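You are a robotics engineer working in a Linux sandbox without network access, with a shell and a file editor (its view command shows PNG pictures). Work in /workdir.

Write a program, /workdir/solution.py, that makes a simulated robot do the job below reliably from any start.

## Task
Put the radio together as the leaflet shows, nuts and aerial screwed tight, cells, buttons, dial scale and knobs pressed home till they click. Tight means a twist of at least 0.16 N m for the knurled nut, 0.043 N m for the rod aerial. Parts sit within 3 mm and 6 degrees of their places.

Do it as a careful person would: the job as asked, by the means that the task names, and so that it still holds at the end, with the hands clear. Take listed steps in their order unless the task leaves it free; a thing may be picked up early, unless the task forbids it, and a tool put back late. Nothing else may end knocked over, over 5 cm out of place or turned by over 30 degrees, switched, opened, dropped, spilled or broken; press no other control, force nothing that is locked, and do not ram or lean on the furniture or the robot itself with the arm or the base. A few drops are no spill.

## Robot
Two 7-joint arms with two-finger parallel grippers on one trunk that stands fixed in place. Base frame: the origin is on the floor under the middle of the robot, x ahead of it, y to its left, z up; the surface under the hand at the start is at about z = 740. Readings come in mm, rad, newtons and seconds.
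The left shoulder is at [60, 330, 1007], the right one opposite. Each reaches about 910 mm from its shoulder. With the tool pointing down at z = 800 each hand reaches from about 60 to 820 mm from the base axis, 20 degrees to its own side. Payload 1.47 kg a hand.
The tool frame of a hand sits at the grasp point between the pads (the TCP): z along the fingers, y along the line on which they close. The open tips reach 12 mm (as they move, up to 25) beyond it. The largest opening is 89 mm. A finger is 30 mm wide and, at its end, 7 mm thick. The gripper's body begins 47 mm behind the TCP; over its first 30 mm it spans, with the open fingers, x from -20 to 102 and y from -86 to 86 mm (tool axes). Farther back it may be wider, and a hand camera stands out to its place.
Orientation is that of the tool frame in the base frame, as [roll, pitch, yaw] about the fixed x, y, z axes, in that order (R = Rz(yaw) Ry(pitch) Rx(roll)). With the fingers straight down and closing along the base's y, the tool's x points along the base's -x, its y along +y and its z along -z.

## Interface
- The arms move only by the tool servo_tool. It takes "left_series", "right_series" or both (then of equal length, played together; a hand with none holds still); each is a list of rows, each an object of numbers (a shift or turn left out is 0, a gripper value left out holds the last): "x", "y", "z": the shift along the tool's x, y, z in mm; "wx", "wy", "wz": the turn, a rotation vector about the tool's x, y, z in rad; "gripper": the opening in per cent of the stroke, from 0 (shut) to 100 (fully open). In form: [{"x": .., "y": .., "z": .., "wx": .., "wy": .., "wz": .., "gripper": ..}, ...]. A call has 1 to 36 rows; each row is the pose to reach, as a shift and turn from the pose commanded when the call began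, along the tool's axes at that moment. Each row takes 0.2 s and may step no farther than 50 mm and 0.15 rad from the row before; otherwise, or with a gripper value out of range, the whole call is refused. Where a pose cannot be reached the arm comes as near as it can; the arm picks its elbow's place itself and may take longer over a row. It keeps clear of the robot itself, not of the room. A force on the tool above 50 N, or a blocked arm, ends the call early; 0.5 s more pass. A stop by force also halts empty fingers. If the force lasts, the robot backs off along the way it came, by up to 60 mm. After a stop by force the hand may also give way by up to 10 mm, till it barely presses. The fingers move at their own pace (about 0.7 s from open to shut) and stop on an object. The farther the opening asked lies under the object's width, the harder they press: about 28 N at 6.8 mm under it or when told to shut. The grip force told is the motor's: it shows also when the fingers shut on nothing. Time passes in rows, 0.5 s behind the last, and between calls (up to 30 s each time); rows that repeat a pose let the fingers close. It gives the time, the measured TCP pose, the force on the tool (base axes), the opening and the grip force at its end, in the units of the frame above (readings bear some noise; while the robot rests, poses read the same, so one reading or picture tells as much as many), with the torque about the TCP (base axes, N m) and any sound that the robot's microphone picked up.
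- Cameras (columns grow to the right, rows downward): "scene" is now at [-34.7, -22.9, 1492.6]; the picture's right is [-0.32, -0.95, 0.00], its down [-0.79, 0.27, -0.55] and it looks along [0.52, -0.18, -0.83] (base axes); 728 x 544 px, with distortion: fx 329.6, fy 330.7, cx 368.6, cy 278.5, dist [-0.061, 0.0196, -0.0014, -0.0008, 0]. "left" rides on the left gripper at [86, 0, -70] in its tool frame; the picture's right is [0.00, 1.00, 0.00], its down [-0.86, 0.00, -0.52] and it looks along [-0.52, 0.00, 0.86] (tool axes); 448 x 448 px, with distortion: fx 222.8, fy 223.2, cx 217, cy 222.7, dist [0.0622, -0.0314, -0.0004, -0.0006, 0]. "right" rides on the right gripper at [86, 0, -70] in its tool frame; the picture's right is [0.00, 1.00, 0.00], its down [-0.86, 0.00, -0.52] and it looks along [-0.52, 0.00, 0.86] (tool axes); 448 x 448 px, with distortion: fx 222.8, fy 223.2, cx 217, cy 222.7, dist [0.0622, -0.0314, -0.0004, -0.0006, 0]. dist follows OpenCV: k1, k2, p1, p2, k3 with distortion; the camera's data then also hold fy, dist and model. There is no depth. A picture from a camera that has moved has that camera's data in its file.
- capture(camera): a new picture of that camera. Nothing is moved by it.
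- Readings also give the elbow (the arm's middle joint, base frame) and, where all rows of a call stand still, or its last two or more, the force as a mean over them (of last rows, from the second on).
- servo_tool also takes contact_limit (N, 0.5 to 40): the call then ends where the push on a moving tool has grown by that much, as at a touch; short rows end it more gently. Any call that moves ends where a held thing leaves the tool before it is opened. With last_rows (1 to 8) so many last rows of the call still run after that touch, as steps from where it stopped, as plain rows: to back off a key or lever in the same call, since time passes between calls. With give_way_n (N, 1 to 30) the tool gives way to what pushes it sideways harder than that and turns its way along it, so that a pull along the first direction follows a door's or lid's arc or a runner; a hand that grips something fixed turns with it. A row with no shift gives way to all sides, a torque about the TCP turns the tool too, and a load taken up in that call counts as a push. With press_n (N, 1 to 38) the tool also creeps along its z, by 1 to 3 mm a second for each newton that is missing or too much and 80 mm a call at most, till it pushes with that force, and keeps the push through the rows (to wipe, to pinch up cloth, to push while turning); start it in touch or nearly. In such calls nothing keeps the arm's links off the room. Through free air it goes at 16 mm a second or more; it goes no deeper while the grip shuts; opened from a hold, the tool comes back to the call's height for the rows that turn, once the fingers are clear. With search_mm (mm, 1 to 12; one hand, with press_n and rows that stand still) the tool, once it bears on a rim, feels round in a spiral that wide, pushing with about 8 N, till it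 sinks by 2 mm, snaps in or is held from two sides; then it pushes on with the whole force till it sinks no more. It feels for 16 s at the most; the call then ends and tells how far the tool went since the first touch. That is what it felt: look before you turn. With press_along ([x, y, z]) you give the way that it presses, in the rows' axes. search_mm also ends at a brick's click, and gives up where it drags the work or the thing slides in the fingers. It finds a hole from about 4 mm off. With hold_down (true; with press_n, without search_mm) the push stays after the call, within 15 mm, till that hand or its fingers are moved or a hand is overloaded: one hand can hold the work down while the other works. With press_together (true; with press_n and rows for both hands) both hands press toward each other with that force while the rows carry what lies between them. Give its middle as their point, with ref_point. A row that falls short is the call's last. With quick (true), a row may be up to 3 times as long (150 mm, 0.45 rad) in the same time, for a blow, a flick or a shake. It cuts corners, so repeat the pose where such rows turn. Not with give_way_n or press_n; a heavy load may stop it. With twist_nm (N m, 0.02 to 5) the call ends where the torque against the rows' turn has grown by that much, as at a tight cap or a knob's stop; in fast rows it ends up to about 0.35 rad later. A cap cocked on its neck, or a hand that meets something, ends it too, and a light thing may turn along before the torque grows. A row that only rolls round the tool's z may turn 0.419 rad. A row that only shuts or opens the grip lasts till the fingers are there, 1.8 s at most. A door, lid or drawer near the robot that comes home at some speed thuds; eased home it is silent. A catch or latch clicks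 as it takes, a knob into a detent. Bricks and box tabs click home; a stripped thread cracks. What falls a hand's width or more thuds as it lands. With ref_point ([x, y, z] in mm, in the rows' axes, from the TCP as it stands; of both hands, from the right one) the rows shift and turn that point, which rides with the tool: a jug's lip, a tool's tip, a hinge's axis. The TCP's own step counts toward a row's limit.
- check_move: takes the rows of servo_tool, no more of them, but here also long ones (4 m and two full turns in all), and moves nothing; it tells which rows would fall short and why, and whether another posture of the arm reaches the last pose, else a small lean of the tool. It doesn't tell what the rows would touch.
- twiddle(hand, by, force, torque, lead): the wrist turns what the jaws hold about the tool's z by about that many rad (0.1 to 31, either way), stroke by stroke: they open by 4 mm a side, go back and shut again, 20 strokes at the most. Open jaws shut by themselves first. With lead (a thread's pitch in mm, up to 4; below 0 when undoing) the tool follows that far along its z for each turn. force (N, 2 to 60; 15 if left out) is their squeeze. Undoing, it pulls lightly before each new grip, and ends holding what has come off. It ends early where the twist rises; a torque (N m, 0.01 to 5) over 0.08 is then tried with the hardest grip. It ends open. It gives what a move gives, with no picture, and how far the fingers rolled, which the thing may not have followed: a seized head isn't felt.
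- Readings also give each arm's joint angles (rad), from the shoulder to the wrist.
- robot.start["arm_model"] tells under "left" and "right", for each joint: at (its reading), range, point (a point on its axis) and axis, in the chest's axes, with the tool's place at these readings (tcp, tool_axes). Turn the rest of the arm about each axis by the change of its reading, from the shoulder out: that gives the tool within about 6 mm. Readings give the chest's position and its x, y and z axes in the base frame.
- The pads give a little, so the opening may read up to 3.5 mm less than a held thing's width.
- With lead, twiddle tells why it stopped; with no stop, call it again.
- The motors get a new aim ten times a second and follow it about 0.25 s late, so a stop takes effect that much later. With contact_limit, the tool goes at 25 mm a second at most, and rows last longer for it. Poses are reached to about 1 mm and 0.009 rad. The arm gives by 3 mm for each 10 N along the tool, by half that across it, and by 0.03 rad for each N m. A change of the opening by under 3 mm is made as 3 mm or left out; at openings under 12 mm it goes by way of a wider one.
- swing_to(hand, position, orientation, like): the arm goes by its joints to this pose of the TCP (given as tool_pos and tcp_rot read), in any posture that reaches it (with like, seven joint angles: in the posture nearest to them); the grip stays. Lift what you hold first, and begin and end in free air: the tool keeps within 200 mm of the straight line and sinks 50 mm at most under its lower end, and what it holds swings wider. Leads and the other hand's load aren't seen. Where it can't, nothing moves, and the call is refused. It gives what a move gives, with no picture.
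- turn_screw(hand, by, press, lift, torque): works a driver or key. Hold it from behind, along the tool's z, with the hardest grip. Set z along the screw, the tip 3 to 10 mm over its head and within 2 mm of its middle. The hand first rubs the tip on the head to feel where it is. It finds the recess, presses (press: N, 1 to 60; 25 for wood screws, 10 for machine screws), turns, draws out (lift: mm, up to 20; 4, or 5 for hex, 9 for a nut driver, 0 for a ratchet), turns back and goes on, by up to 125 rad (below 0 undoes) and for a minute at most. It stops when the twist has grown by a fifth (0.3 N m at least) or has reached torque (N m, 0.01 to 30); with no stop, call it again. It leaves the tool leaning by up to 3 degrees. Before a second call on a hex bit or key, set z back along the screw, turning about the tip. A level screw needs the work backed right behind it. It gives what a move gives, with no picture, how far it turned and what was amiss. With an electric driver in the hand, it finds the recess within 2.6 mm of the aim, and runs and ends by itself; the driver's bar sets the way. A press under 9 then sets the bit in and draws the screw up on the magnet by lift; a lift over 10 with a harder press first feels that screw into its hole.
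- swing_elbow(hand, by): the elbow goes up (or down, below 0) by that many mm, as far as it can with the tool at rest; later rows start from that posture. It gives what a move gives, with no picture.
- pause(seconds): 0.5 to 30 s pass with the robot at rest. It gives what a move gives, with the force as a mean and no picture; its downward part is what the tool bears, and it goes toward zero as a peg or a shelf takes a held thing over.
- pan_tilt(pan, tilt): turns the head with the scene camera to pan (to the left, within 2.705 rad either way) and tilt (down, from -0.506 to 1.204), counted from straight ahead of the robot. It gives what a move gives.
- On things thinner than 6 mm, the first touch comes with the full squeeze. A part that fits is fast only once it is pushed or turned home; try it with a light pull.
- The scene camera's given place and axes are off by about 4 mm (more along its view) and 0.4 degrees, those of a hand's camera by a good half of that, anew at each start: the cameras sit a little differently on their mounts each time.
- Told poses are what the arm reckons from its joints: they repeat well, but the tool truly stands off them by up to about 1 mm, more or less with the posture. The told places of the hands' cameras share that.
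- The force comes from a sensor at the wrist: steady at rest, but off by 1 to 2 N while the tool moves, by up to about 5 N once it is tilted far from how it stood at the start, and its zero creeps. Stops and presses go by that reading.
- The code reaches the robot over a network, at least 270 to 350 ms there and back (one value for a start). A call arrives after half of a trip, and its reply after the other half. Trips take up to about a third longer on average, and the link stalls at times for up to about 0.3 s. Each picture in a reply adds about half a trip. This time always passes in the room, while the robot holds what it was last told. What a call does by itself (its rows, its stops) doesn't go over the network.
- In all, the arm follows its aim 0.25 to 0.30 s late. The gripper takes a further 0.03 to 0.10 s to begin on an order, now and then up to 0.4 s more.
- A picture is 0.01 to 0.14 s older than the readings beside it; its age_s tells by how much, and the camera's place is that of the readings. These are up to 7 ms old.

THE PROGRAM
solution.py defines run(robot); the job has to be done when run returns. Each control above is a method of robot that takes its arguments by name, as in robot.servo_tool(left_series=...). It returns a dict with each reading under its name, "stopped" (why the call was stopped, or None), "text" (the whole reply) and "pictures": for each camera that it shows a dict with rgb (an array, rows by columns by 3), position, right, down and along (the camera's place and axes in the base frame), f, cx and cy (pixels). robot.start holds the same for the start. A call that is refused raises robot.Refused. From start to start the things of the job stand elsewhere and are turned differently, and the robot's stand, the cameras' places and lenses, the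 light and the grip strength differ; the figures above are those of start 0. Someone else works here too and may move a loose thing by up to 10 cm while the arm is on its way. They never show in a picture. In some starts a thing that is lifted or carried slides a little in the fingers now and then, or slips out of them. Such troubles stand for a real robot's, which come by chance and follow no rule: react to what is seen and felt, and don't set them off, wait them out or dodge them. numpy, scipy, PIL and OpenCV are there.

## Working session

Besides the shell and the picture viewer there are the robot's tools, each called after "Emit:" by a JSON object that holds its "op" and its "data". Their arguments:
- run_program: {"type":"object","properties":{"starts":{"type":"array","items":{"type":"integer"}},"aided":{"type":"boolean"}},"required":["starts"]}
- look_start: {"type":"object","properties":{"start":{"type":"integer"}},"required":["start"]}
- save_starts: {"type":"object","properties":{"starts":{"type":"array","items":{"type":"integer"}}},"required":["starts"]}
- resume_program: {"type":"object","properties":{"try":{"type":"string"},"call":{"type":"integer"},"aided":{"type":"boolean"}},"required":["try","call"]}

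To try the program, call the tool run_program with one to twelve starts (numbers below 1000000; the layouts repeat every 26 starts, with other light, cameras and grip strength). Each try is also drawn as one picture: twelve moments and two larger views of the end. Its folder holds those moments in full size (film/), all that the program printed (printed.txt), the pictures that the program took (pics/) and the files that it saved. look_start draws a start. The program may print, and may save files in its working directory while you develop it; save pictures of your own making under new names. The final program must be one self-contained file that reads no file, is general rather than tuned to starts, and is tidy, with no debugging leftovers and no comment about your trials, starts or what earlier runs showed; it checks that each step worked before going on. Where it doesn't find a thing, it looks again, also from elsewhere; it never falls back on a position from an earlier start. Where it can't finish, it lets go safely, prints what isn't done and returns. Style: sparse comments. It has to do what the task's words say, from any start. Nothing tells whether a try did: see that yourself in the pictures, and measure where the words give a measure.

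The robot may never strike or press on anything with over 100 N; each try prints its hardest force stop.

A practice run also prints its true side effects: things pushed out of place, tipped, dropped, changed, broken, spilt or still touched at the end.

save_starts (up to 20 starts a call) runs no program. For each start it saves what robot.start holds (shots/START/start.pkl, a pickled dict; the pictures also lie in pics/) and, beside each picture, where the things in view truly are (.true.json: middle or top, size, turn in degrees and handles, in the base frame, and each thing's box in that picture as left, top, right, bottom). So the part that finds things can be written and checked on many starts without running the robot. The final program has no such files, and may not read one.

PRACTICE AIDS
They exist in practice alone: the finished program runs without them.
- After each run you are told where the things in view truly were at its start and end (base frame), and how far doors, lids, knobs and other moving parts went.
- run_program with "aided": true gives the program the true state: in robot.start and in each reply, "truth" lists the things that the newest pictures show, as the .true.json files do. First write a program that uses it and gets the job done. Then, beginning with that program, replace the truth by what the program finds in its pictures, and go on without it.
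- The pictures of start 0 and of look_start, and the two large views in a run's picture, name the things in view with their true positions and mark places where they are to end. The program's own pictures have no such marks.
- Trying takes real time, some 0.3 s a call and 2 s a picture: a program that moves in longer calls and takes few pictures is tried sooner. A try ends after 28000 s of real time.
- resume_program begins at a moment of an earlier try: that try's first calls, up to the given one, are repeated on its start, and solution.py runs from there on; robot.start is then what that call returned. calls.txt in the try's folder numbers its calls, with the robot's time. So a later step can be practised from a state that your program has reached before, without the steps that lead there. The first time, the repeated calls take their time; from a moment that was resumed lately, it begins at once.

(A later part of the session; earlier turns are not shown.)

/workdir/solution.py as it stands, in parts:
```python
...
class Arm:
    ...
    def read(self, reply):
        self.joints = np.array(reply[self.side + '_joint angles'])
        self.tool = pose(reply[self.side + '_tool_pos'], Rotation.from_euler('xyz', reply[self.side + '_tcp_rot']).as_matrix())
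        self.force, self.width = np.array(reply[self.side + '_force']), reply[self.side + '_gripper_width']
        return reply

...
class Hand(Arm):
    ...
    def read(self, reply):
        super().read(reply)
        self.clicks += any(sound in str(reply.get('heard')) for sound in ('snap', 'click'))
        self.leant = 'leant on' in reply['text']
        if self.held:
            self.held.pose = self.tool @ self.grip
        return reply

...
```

```bash
cd /workdir && sed -i 's/\b_place\b/_place10/g; s/\b_screw\b/_screw10/g' e10.py && head -3 e10.py && grep -n "_place10\|_screw10" e10.py && python3 build.py 99 - - e10.py && python3 -c "import ast;ast.parse(open('solution.py').read())" && cat src/90_job.py
```

```text
_place10, _screw10, _do2, DROPPED, ATTEMPTS = Job.place, Job.screw, Job.do, set(), 9

2:_place10, _screw10, _do2, DROPPED, ATTEMPTS = Job.place, Job.screw, Job.do, set(), 9
23:    return _place10(self, step)
36:Job.place, Job.screw, Job.do = _drop_place, lambda self, step: step.kind == 'aerial' or _screw10(self, step), _do_on
# ---------------------------------------------------------------- the job

SURVEY = {'right': [((460, -160, 990), 0), ((530, -160, 970), 31), ((680, -400, 970), 31), ((460, -400, 990), 0), ((460, -640, 990), 0), ((550, -640, 970), 31),
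                    ((620, -520, 980), 5), ((620, -260, 980), 5)],
          'left': [((460, 200, 990), 0), ((570, 200, 970), 31), ((680, -20, 970), 31), ((460, -20, 990), 0)]}
ASIDES = ((-75, 0, -25), (-70, 0, -70), (0, 70, -40), (0, -70, -40), (-50, 0, -110), (0, 0, -60))
FLANKS = ((-45, 85, -10), (-45, -85, -10), (-45, 60, -50), (-45, -60, -50), (0, 70, -40), (0, -70, -40))
PROBES = ((0, 0), (1.2, 0), (-1.2, 0), (0, 1), (0, -1), (2.4, 0), (-2.4, 0), (1.2, 1.2), (-1.2, -1.2), (1.2, -1.2), (-1.2, 1.2))
TELLING = ('speaker', 'cabinet', 'panel', 'handle', 'dial scale')
LEEWAY = {'speaker': 6, 'amplifier': 9, 'tuner': 9, 'handle': 6, 'dial scale': 2, 'nut': 2.5, 'volume knob': 3.5, 'tuning knob': 3.5}
THREADS = {'nut': (1.0, 0.16), 'aerial': (0.8, 0.043)}
PRESS_SPOTS = {'speaker': (-38, -34), 'cabinet': (0, -44), 'panel': (0, -28)}
ATTEMPTS = 12
HEIGHTS = {'chassis': TABLE, 'panel': TABLE + 88.8}


class Job:
    def __init__(self, robot):
        self.robot, self.world, self.steps = robot, World(), leaflet_steps()
        self.left, self.right = Hand(robot, 'left', self.world), Hand(robot, 'right', self.world)
        self.left.other, self.right.other = self.hands = self.right, self.left

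    # ---- looking

    def overview(self):
        views = []
        for hand in self.hands:
            sway = RANDOM.uniform(-1, 1, 3) * (0, 90, 0) * (self.world.doubt > 0)
            targets = [tool_pose(point + sway, 0, pitch) for point, pitch in SURVEY[hand.side]]
            views += [hand.look(T) for T, strain in zip(targets, hand.solve(targets)[1]) if np.isfinite(strain)]
        return views

    def survey(self):
        world = self.world
        for attempt in range(3):
            world.doubt = attempt
            views = self.overview()
            world.measure_table(views)
            world.discover(world.things[:len(LARGE)], views)
            if len(world.besides()) == len(LARGE):
                break
        for kind in FLAT:
            if world.first(kind).pose is None:
                raise Trouble(f'the {kind} is nowhere to be seen')
        marks = [thing for thing in world.besides() if thing.kind in ('chassis', 'cabinet', 'panel', 'tray')]
        for thing in marks:
            thing.pose = levelled(thing.pose)
        for hand in self.hands:
            fit(marks, [view for view in views if view.arm is hand], (), (4, 3, 2, 1.5, 1.2), (3, 3, 0.01, 1e-4, 1e-4, 0.03), True)
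            print(hand.side, step_between(np.eye(4), hand.mount) * [1, 1, 1, 1e3, 1e3, 1e3])  # dev
        settle(world.first('leaflet'), views, marks)
        world.discover(world.things[len(LARGE):], views)
        for kind, home in HOMES.items():
            if world.first(kind).pose is None:
                world.first(kind).pose = world.first('tray').pose @ home
        print('survey', ' | '.join(f'{t.kind} {t.quality:.2f} ' + ('' if t.pose is None else str(t.middle.round().astype(int).tolist())) for t in world.things))  # dev

    def calibrate(self):
        """Finds how the right camera sits on its mount, from all round the chassis."""
        chassis = self.world.first('chassis')
        *_, views = self.right.look_round(chassis.middle - 30 * Z, 215, 4, [chassis], (0,))
        ways = [settle(Thing('chassis', chassis.pose @ S), views, self.world.besides(chassis)) for S in spins(Z, 2)]
        print('ways', [round(way.quality, 2) for way in ways])  # dev
        chassis.pose = max(ways, key=lambda way: way.quality).pose
        fit([chassis], views, self.world.besides(chassis), (5, 4, 3, 2, 1.5, 1.5, 1.2, 1.2), (4, 4, 0.01, 1e-4, 1e-4, 0.03), True, 0.25)
        print('calibrate', len(views), step_between(np.eye(4), self.right.mount) * [1, 1, 1, 1e3, 1e3, 1e3], chassis.pose[:3, 3], heading(chassis.pose[:3, 0]))  # dev
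        chassis.mounted, chassis.quality = True, GOOD

    def locate(self, thing, views, radius=40, point=None):
        """Whether the pictures show the thing within a radius of where it was, if need be on top of the radio."""
        before, point = thing.pose, thing.middle if point is None else point
        decks = [deck for deck, _ in self.world.decks(thing.kind) if deck.kind != 'tray']
        near = [deck for deck in decks if np.linalg.norm((deck.middle - point)[:2]) < radius + deck.shape.radius]
        best = 0
        for bare in ([[], near] if near else [[]])[::-1 if self.world.ground(point, thing.kind) > ALOFT else 1]:
            if best < 0.6:
                for view in views:
                    view.cover(self.world.besides(thing), bare)
                found, thing.pose = thing.pose, before
                if self.world.find(thing, views, around(point, radius + thing.shape.radius), max(GOOD, best + 0.03), 0.7):
                    best = thing.quality
                    print('  locate', thing.kind, True, round(thing.quality, 2), thing.middle, 'moved', thing.middle - point, 'tilt', round(leaning(thing.pose @ pose(R=DOWN)), 1), 'BARE' * bool(bare))  # dev
                else:
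                    thing.pose = found
        best or print('  locate', thing.kind, False)  # dev
        return best > 0

    def hand_at(self, point):
        return self.right if point[1] < 0 else self.left

    def look_near(self, thing, point, radius=150, sure=0.62):
        """Whether the thing is seen near a point: surely from one side, or else from several."""
        point = np.r_[point[:2], self.world.ground(point, thing.kind) + 10]
        return any(self.locate(thing, views, radius, point) and (len(views) > 1 or thing.quality >= sure)
                   for views in self.hand_at(point).look_round(point, 260, 3, self.world.besides()))

    def shake_out(self, hand, thing):
        """Opens a hand just over the table; returns whether the thing had lodged behind its shut fingers."""
        _, spot = self.free_spots(thing, {hand, self.right})[0]
        low = tool_pose(spot + Z * (fingertip(0) + 4))
        print('  shake out')  # dev
        hand.go(shifted(low, 25 * Z))
        hand.touch(low, 3)
        for opening in (20, 40):
            hand.let_go(opening)
        hand.glide(shifted(low, 50 * Z))
        return self.look_near(thing, spot)

    def feel_for(self, step):
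        """Whether the fingers find the transformer in its pocket, where it shows grey on grey."""
        hand, chassis, hold = self.right, self.world.first('chassis'), step.seat @ step.holds[0]
        hand.open_to(step.width + 7)
        self.sight_radio(chassis, [hand.look(chassis.pose @ shifted(hold, 117 * Z))])
        hand.go(above := chassis.pose @ shifted(hold, 112 * Z))
        if hand.touch(chassis.pose @ hold, 4) < 2.5:
            hand.servo([hand.aim] * 2, 0)
        if found := abs(hand.width - step.width) < 3:
            step.thing.pose = chassis.pose @ step.seat
        print('  felt', hand.width)  # dev
        hand.let_go(step.width + 7)
        hand.glide(shifted(hand.aim, 8 * Z), above)
        return found

    def hunt(self, thing, afresh=False):
        """Looks for a thing near where it was, then in the hands, then all over the table, then round the large things."""
        last = [] if afresh or thing.pose is None else [thing.middle]
        if any(self.look_near(thing, point) for point in last):
            return
        if thing.kind == 'transformer' and any(self.world.ground(point, thing.kind) > ALOFT for point in last) and self.feel_for(self.steps[0]):
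            return
        if thing.kind in CAPS and any(self.shake_out(hand, thing) for hand in self.hands if hand.width < 1):
            return
        self.world.discover([thing], self.overview())
        if thing.pose is not None and (thing.quality > GOOD or self.look_near(thing, thing.middle)):
            return
        if any(self.look_near(thing, other.middle, 220) for other in self.world.besides(thing) if other.kind in ('chassis', 'cabinet', 'tray')):
            return
        if not any(self.look_near(thing, point, sure=GOOD) for point in last):
            thing.pose = None
            raise Trouble(f'the {thing.kind} is nowhere to be seen')

    def sight_radio(self, base, views):
        """Fits the chassis or the panel, and moves all that is mounted along with it."""
        before, others, height = base.pose, self.world.besides(base), HEIGHTS[base.kind]

        def attempt(T):
            for _ in range(3):
                self.world.move_radio(base, levelled(T, height))
                seen = Thing(base.kind, base.pose, base.shape)
                quality = fit([seen], views, others, (5, 4, 3, 2, 1.5, 1.2), (3, 3, 0.3, 0.003, 0.003, 0.03), sway=0.05)[0]
                T = seen.pose
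                if np.abs(apply(T, base.shape.corners) - apply(base.pose, base.shape.corners)).max() < 2:
                    break
            return quality, T

        quality, T = attempt(before)
        for count, reach, swivel, enough in ((5, 8, 0.08, max(0.42, 0.8 * base.quality)), (24, 60, 0.5, 0.42 * (not base.quality))):
            if quality < enough:
                for view in views:
                    view.cover([thing for thing in others if not thing.mounted])
                spread = np.array([reach, reach, 0, 0, 0, swivel])
                starts = climb(base.shape, scatter(np.tile(levelled(before, height), (count, 1, 1)), base.shape, spread), views, 0.7 * spread, 10, 30, 500)
                quality, T = max([(quality + 0.02, T), *map(attempt, starts)], key=lambda find: find[0])
                print('  radio searched', round(quality, 2))  # dev
        base.quality = quality * (quality > 0.33)
        self.world.move_radio(base, T if base.quality else before)
        print('  radio', round(quality, 2), (step_between(before, base.pose) * [1, 1, 1, 1e3, 1e3, 1e3])[[0, 1, 2, 5]])  # dev
        if not base.quality:
            raise Trouble('the radio is not where it was')

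    def sight_load(self, hand, view):
        """Measures how the part sits in the fingers: as it was meant to, slid down or, where its shape can tell, any other way."""
        thing, others, y = hand.held, self.world.besides(hand.held), view.tool[:3, 1]
        sight, down = thing.middle - view.pose[:3, 3], -upward(view.tool)

        def attempt(T, along, freedom, windows=(3, 2, 1.5, 1.2)):
            seen = Thing(thing.kind, T)
            return fit([seen], [view], others, windows, freedom, sway=0.02, axes=np.c_[np.cross(y, along), y, along])[0], seen.pose

        quality, T = attempt(thing.pose, unit(sight - y * (sight @ y)), (0.15, 0.15, 0.02, 0.002, 0.001, 0.002))
        note = f'kept {quality:.2f}'  # dev
        if thing.kind not in BOARDS:
            slid, U = max((attempt(shifted(thing.pose, down * by), down, (0.03, 0.15, 2, 0.002, 0.001, 0.002)) for by in (2.5, 5, 8, 11)), key=lambda find: find[0])
            if slid > quality + 0.1 and gap(U, thing.pose)[0] > 2.2:
                quality, T = slid, U
                note += f' SLID {quality:.2f}'  # dev
            starts = [T @ pose(X * by) for by in (range(-75, 76, 15) if thing.kind in ('cabinet', 'panel') and quality < 0.55 else (0,))]
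            free, U = max((attempt(start, down, (2, 0.3, 3, 0.01, 0.1, 0.01), (8, 6, 5, 4, 3, 2, 1.5, 1.2)) for start in starts), key=lambda find: find[0])
            shift = np.linalg.norm(apply(U - T, thing.shape.middle))
            if free > quality + min(0.04 + 0.05 * shift + (thing.kind not in TELLING), 0.18 if len(starts) > 1 else 0.3):
                quality, T = free, U
                note += f' free {quality:.2f}'  # dev
        print('  load', note, step_between(hand.grip @ pose(thing.shape.middle), inv(view.tool) @ T @ pose(thing.shape.middle)) * [1, 1, 1, 1e3, 1e3, 1e3])  # dev
        if thing.kind in ('cabinet', 'panel') and quality < GOOD and self.world.doubt < 1:
            hand.askew = True
            raise Trouble(f'the {thing.kind} does not sit in the fingers as it should')
        thing.pose, hand.grip = T, inv(view.tool) @ T

    # ---- picking up

    def seatings(self, step):
        """For each of a step's holds that the right hand can use at the radio: its cost and the best turn of the part."""
        base, options = self.world.first('chassis').pose @ pose(Z * (HEIGHTS[step.base] - TABLE)), list(itertools.product(step.holds, step.turns))
        cost = sum(self.right.solve([base @ pose(Z * height) @ step.seat @ S @ hold for hold, S in options])[1] for height in (0, step.entry + 60)) / 2
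        cost = cost.reshape(len(step.holds), -1)
        radio = [thing for thing in self.world.things if thing.mounted or thing is step.thing]
        room = [self.right.clearance([base @ step.seat @ step.turns[row.argmin()] @ hold], step.width, radio, 5) for hold, row in zip(step.holds, cost)]
        return [(row.min() + leaning(step.seat @ hold) / 15 + 5 - max(free, -5), hold) for hold, row, free in zip(step.holds, cost, room) if np.isfinite(row.min())]

    def first_hold(self, step, T, seatings, near=None):
        """The best hold on a part lying at T from which it gets to its seat without being put down, or None."""
        parts = [T @ S for S in SYMMETRY.get(step.kind, [np.eye(4)])]
        offers = [(cost + leaning(part @ hold) / 15, part @ hold, part, step.width) for cost, hold in seatings for part in parts if leaning(part @ hold) < 40]
        if offers or step.kind not in PASSED:
            return self.right.best_hold(offers, near)
        return self.left.best_hold(loose_offers(Thing(step.kind, T)), near, functools.partial(meetings, step, seatings))

    def look_over(self, hand, thing, tool, way):
        """Pictures of a thing from the side and from where the fingers come at it, and how far off that is."""
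        over = max(40, ((apply(thing.pose, thing.shape.corners) - apply(tool, Z * 24)) @ way).max() + 22)
        hover = shifted(tool, way * over) @ pose((-5, 0, -8))
        if np.isinf(hand.solve(hover)[1][0]):
            hover = shifted(tool, way * (over + 5))
        edge_on = thing.kind in BOARDS and abs(tool[:3, 1] @ thing.pose[:3, 1]) > 0.7
        asides = [hover @ pose(offset) for offset in (FLANKS if edge_on else ASIDES)]
        asides = [T for T, strain in zip(asides, hand.solve(asides)[1]) if np.isfinite(strain) and hand.clearance([T]) > 12]
        return [hand.look(T) for T in (*asides[:1 + edge_on], hover)], over

    def grasp(self, thing, plan):
        """Closes on the thing with the hold that the plan gives once it has been seen from close by; returns the hand, or None if there is no hold."""
< truncated lines 237-418 >
... giver, hold, S = options[np.argmin(costs)]
        print('  meet', costs.min(), giver[:3, 3], giver[:3, 2], giver[:3, 0], takers[np.argmin(costs)][:3, [2, 0]].T.ravel())  # dev
        right.rest()
        left.go(giver)
        thing.pose, left.grip = thing.pose @ S, left.grip @ S
        right.open_to(step.width + 18)
        views, over = self.look_over(right, thing, thing.pose @ hold, -(thing.pose @ hold)[:3, 2])
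        left.check_load(left.call('pause', seconds=0.5))
        before = thing.pose
        fit([thing], views, left.body(), (10, 8, 6, 5, 4, 3, 2, 1.5, 1.2), (4, 4, 4, 0.05, 0.05, 0.05))
        print('  passed', step_between(before, thing.pose) * [1, 1, 1, 1e3, 1e3, 1e3])  # dev
        if thing.kind in BOARDS:
            thing.pose = board_way(thing, views, thing.pose)
            if gap(thing.pose, before)[1] > 90:
                left.grip = inv(left.tool) @ thing.pose
                right.rest()
                raise Trouble(f'the {thing.kind} is held at the wrong end')
        taken = Hold(0, right, thing.pose @ hold, thing.pose, step.width, step.width + 18)
        right.glide(taken.tool @ pose((12 - over) * Z))
        try:
            if right.touch(taken.tool, 5) > 2.5:
                raise Trouble(f'the right hand met something on the way to the {thing.kind}')
            right.close_on(thing, taken)
        except Trouble:
            right.open_to(taken.opening)
            right.glide(taken.tool @ pose(-over * Z))
            right.rest()
            raise
        left.let_go(left.width + 16)
        left.glide(left.aim @ pose(-60 * Z))
        left.rest()
        thing.pose = right.tool @ right.grip

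    def take(self, step):
        """Gets the step's part into the right hand."""
        thing, seatings = step.thing, self.seatings(step)
        if not seatings:
            raise Trouble(f'the place of the {thing.kind} is out of reach')
        for _ in range(6):
            if thing.pose is None:
                self.hunt(thing)
            if thing.kind == 'cabinet' and thing.pose[2, 2] > 0.9:
                self.check_front(thing)
            hand = self.grasp(thing, lambda near: self.first_hold(step, thing.pose, seatings, near))
            if hand:
                hand.lift()
                return self.hand_over(step, seatings) if hand is self.left else None
            if not self.fetch(step):
                self.dig_out(step)
        raise Trouble(f'the {thing.kind} cannot be held as its place asks')

    # ---- putting in

    def place(self, step):
        """Lowers the held part into its place, trying beside the aim where it stops short; returns whether it is surely down."""
        hand, thing, base = self.right, step.thing, self.world.first(step.base)
        seats = [step.seat @ S for S in step.turns]
        seat = seats[np.argmin(hand.solve([base.pose @ T @ inv(hand.grip) for T in seats])[1])]

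        def target(height):
            return base.pose @ pose(Z * height) @ seat @ inv(hand.grip)

        high = max(step.entry + 22, TABLE + 128 - apply(base.pose @ seat, thing.shape.corners)[:, 2].min())
        hand.go(target(high) @ pose(-step.back * X))
        view = hand.look()
        self.sight_load(hand, view)
        self.sight_radio(base, [view])
        hand.go(target(high - 5))
        over, weight = step.entry + 6, hand.force[2]
        if (short := hand.touch(target(over), 4)) > 2:
            if short > 9:
                raise Trouble(f'the {thing.kind} met something over its place')
            over += short + 6
            hand.glide(target(over))
        for count, (dx, dy) in enumerate(PROBES):
            view = hand.look()
            self.sight_load(hand, view)
            if not step.back:
                self.sight_radio(base, [view])
            hand.creep(shifted(target(over - 3), hand.aim[:3, :3] @ (dx, dy, 0)))
            print('  at entry', dx, dy, step_between(target(over - 3), hand.tool) @ np.kron(np.eye(2), base.pose[:3, :3]) * [1, 1, 1, 1e3, 1e3, 1e3])  # dev
            short = hand.touch(shifted(hand.aim, Z * (step.short + 1.5 - over)), 5, 2) - 1.5
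            print('  down', round(short, 1), step_between(target(step.short), hand.tool) @ np.kron(np.eye(2), base.pose[:3, :3]) * [1, 1, 1, 1e3, 1e3, 1e3], hand.force)  # dev
            if short < max(LEEWAY.get(thing.kind, 1.5), 0.35 * count):
                return short < 1.5
            stopped = hand.aim
            hand.glide(shifted(stopped, 3 * Z))
            if hand.force[2] < weight - 1.8 and short + step.short < step.entry:
                print('  jammed')  # dev
                hand.glide(stopped)
                return False
            hand.glide(shifted(stopped, Z * max(4, over - step.short - short)), step=5)
        raise Trouble(f'the {thing.kind} does not go in')

    def check_front(self, thing):
        """Looks at one of the cabinet's long sides to tell its front from its back."""
        for target, sight in self.right.viewpoints(thing.middle, 220, (-15, 50), [thing]):
            if abs(sight @ thing.pose[:3, 1]) > 0.42:
                views = [self.right.look(target)]
                if self.locate(thing, views, 120) and facing(thing, views) > 0.03:
                    return
        raise Trouble(f'the front of the {thing.kind} cannot be made out')

    def release(self, step):
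        hand = self.right
        hand.let_go(step.width + step.play)
        self.mount(step)
        way = upward(hand.aim) if step.kind != 'cell' else Z
        hand.glide(shifted(hand.aim, way * 8), shifted(hand.aim, way * max(30, TABLE + 150 - hand.aim[2, 3])), step=20)

    def mount(self, step):
        step.thing.pose, step.thing.mounted = self.world.first(step.base).pose @ step.seat, True

    def insert(self, step):
        """Puts the held part in and makes it fast; returns whether it is home."""
        clicks, down = self.right.clicks, self.place(step)
        step.turned, step.urged = 0, False
        home = self.screw(step) if step.finish == 'screw' else down if step.finish == 'set' else self.right.clicks > clicks
        self.release(step)
        if not home and step.finish != 'screw':
            home = self.press(step)
        return home and (step.finish != 'set' or self.inspect(step))

    def urge(self, step):
        """Makes a part fast that already stands in its place; returns whether it is home."""
        step.urged = True
        if step.finish != 'screw':
            self.mount(step)
            return self.press(step)
        seatings = self.seatings(step)
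        if not self.grasp(step.thing, lambda near: self.first_hold(step, step.thing.pose, seatings, near) if self.in_place(step) else None):
            return False
        home = self.screw(step)
        self.release(step)
        return home

    def in_place(self, step):
        """Whether the part, as last seen, is in its place or stands right over it."""
        if step.thing.pose is None or step.thing is self.right.held:
            return False
        seat = self.world.first(step.base).pose @ step.seat
        misses = [step_between(seat, step.thing.pose @ S) for S in SYMMETRY.get(step.kind, [np.eye(4)])]
        return any(np.linalg.norm(miss[:2]) < 3.5 and miss[2] < step.entry + 2 and np.linalg.norm(miss[3:]) < 0.2 for miss in misses)

    def fit_part(self, step):
        there = self.in_place(step)
        try:
            if there and not step.urged:
                home = self.urge(step)
            else:
                if self.right.held is not step.thing:
                    self.take(step)
                home = self.insert(step)
        except Stuck:
            home = there
        if not home:
            raise Trouble(f'the {step.kind} is not home')
        self.mount(step)
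        if step.kind == 'cabinet':
            self.world.close_up()

    def screw(self, step):
        """Runs the held part down its thread and tightens it; returns whether it took the twist."""
        hand, (lead, twist) = self.right, THREADS[step.kind]
        hand.held, stops = None, 0
        for _ in range(6):
            reply = hand.call('twiddle', hand='right', by=30, lead=lead, torque=twist)
            step.turned, stops = step.turned + abs(reply['fingers rolled']), stops + bool(reply['stopped'])
            if reply['stopped'] and (hand.width < step.width / 2 or step.turned > 28 or stops > 2):
                break
        if step.turned < 20:
            return False
        start = hand.aim
        for _ in range(3):
            if self.tighten(step, 1.2 * twist + 0.01):
                return True
            hand.let_go(step.width + 10)
            hand.glide(start)
        return False

    def tighten(self, step, twist):
        """Grips and turns a part till the wrist feels that twist; bearing down keeps the radio from turning along."""
        hand, felt = self.right, 0
        rest = np.median([hand.call('pause', seconds=0.5)['right_wrist_torque'][2] for _ in range(3)])
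        hand.servo([hand.aim] * 3, 0)
        for _ in range(10):
            if felt < twist and hand.width > step.width / 2:
                felt = hand.bear_down([hand.aim @ turn(Z, angle) for angle in (0, 1.5, 3)], 9)['right_wrist_torque'][2] - rest
                print('  twist', round(felt, 3), round(step.turned, 1))  # dev
        hand.ease_off()
        return felt >= twist

    def press(self, step):
        """Presses on a part with shut fingers, harder and harder where it has to click; returns whether it went home."""
        hand, thing, base, clicks = self.right, step.thing, self.world.first(step.base), self.right.clicks
        hand.open_to(0)
        corners = apply(step.seat, thing.shape.corners)
        spot = np.r_[PRESS_SPOTS.get(step.kind, step.seat[:2, 3] * (0.9 if step.kind == 'cell' else 1, 1)), corners[:, 2].max()]
        targets = [base.pose @ T for T in holding(spot, 0, (0, 90, 180, 270))]
        costs = [gap(T, hand.tool)[1] / 90 - min(hand.clearance([T], ignore=[thing]), 4) for T in targets] + hand.solve(targets)[1]
        costs += hand.solve([shifted(T, 80 * Z) for T in targets])[1]
        target = targets[np.argmin(costs)]
        above = shifted(target, Z * max(25, step.entry + 8, TABLE + 150 - target[2, 3]))
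        hand.go(above)
        short = hand.touch(shifted(target, -2 * Z), 4) - 2
        print('  pressing from', short)  # dev
        for force in (16, 23, 30, 38) if step.finish == 'press' else (8,):
            if hand.clicks == clicks and -1.9 < short < step.entry:
                hand.bear_down([hand.aim] * 3, force)
                print('  pressed', force, hand.tool[2, 3] - target[2, 3], hand.force)  # dev
        home = hand.clicks > clicks if step.finish == 'press' else -1.9 < hand.tool[2, 3] - target[2, 3] < 2.5
        hand.ease_off()
        hand.glide(shifted(hand.aim, 8 * Z), above)
        return home

    def inspect(self, step):
        """Whether the part is seen in its place, from where the hand is or else from another side; a board shows only its faces."""
        hand, thing, base = self.right, step.thing, self.world.first(step.base)
        board = thing.kind in BOARDS
        sides = (T for T, sight in hand.viewpoints(thing.middle + 15 * Z, 170, (-15, 0, 50), [thing]) if not board or abs(sight @ base.pose[:3, 1]) > 0.42)
        for target in itertools.islice(itertools.chain([] if board else [None], sides), 3):
            view = hand.look(target)
            self.sight_radio(base, [view])
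            seen = Thing(thing.kind, thing.pose)
            quality = fit([seen], [view], self.world.besides(thing), (3, 2, 1.5, 1.2), (0.3, 0.3, 0.1, 0.01, 0.01, 0.005), sway=0.02)[0]
            view.cover([])  # dev
            print('  inspect', round(quality, 2), round(colour_fit(seen, [view])[0], 1), step_between(step.seat, inv(base.pose) @ seen.pose) * [1, 1, 1, 1e3, 1e3, 1e3])  # dev
            if quality > 0.3:
                return True
        return False

    # ---- the whole job

    def recover(self, step, attempt):
        """Gets back to a state from which a step can be tried again."""
        step.thing.mounted = False
        for hand in self.hands:
            if hand.held and (hand is self.left or hand.askew or hand.held is not step.thing or attempt % 2 == 0):
                hand.go(shifted(hand.aim, Z * max(10, TABLE + 180 - hand.aim[2, 3])))
                self.set_down(hand)
        base = self.world.first('panel' if self.world.first('panel').mounted else 'chassis')
        if not base.quality or any(self.world.ground(T[:3, 3], step.kind) > ALOFT for T in self.world.failures[-1:]):
            *_, views = self.right.look_round(base.middle, 300, 2, self.world.besides())
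            self.sight_radio(base, views)
        if base.kind == step.base:
            step.thing.seat = base.pose @ step.seat
        if not self.right.held:
            self.hunt(step.thing, attempt % 4 == 0)
            if len(self.world.failures) > 2 and attempt % 3 == 1 and not self.in_place(step) and not self.clear_round(step.thing):
                self.drag_out(step.thing)

    def persist(self, action, step):
        self.world.failures.clear()
        for attempt in range(ATTEMPTS):
            self.world.doubt = min(attempt / 2, 2)
            try:
                if attempt:
                    self.recover(step, attempt)
                return action(step)
            except Trouble as trouble:
                print(f'{step.kind}: {trouble}')
        raise Trouble(f'the {step.kind} could not be fitted')

    def assign(self):
        """Gives each step a part of its kind, those near the chassis first."""
        chassis = self.world.first('chassis')
        things = sorted(self.world.things, key=lambda thing: np.inf if thing.pose is None else np.linalg.norm(thing.middle - chassis.middle))
        for step in self.steps:
            step.thing = next(thing for thing in things if thing.kind == step.kind)
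            things.remove(step.thing)

    def prepare(self):
        self.survey()
        self.calibrate()
        self.assign()
        for step in self.steps:
            if step.base == 'panel' or step.kind == 'panel':
                self.persist(self.make_room, step)

    def do(self, step):
        self.persist(self.fit_part, step)
        step.done = True

    def withdraw(self):
        """Puts down what the hands still hold and takes them out of the way."""
        for hand in self.hands:
            try:
                if hand.held:
                    self.set_down(hand)
                hand.rest()
            except Trouble as trouble:
                print(trouble)


def run(robot):
    job = Job(robot)
    try:
        job.prepare()
        for step in job.steps:
            job.do(step)
    except Trouble as trouble:
        print(trouble)
    job.withdraw()
    missing = [step.kind for step in job.steps if not step.done]
    print('Not done: ' + ', '.join(missing) if missing else 'The radio is put together.')
```

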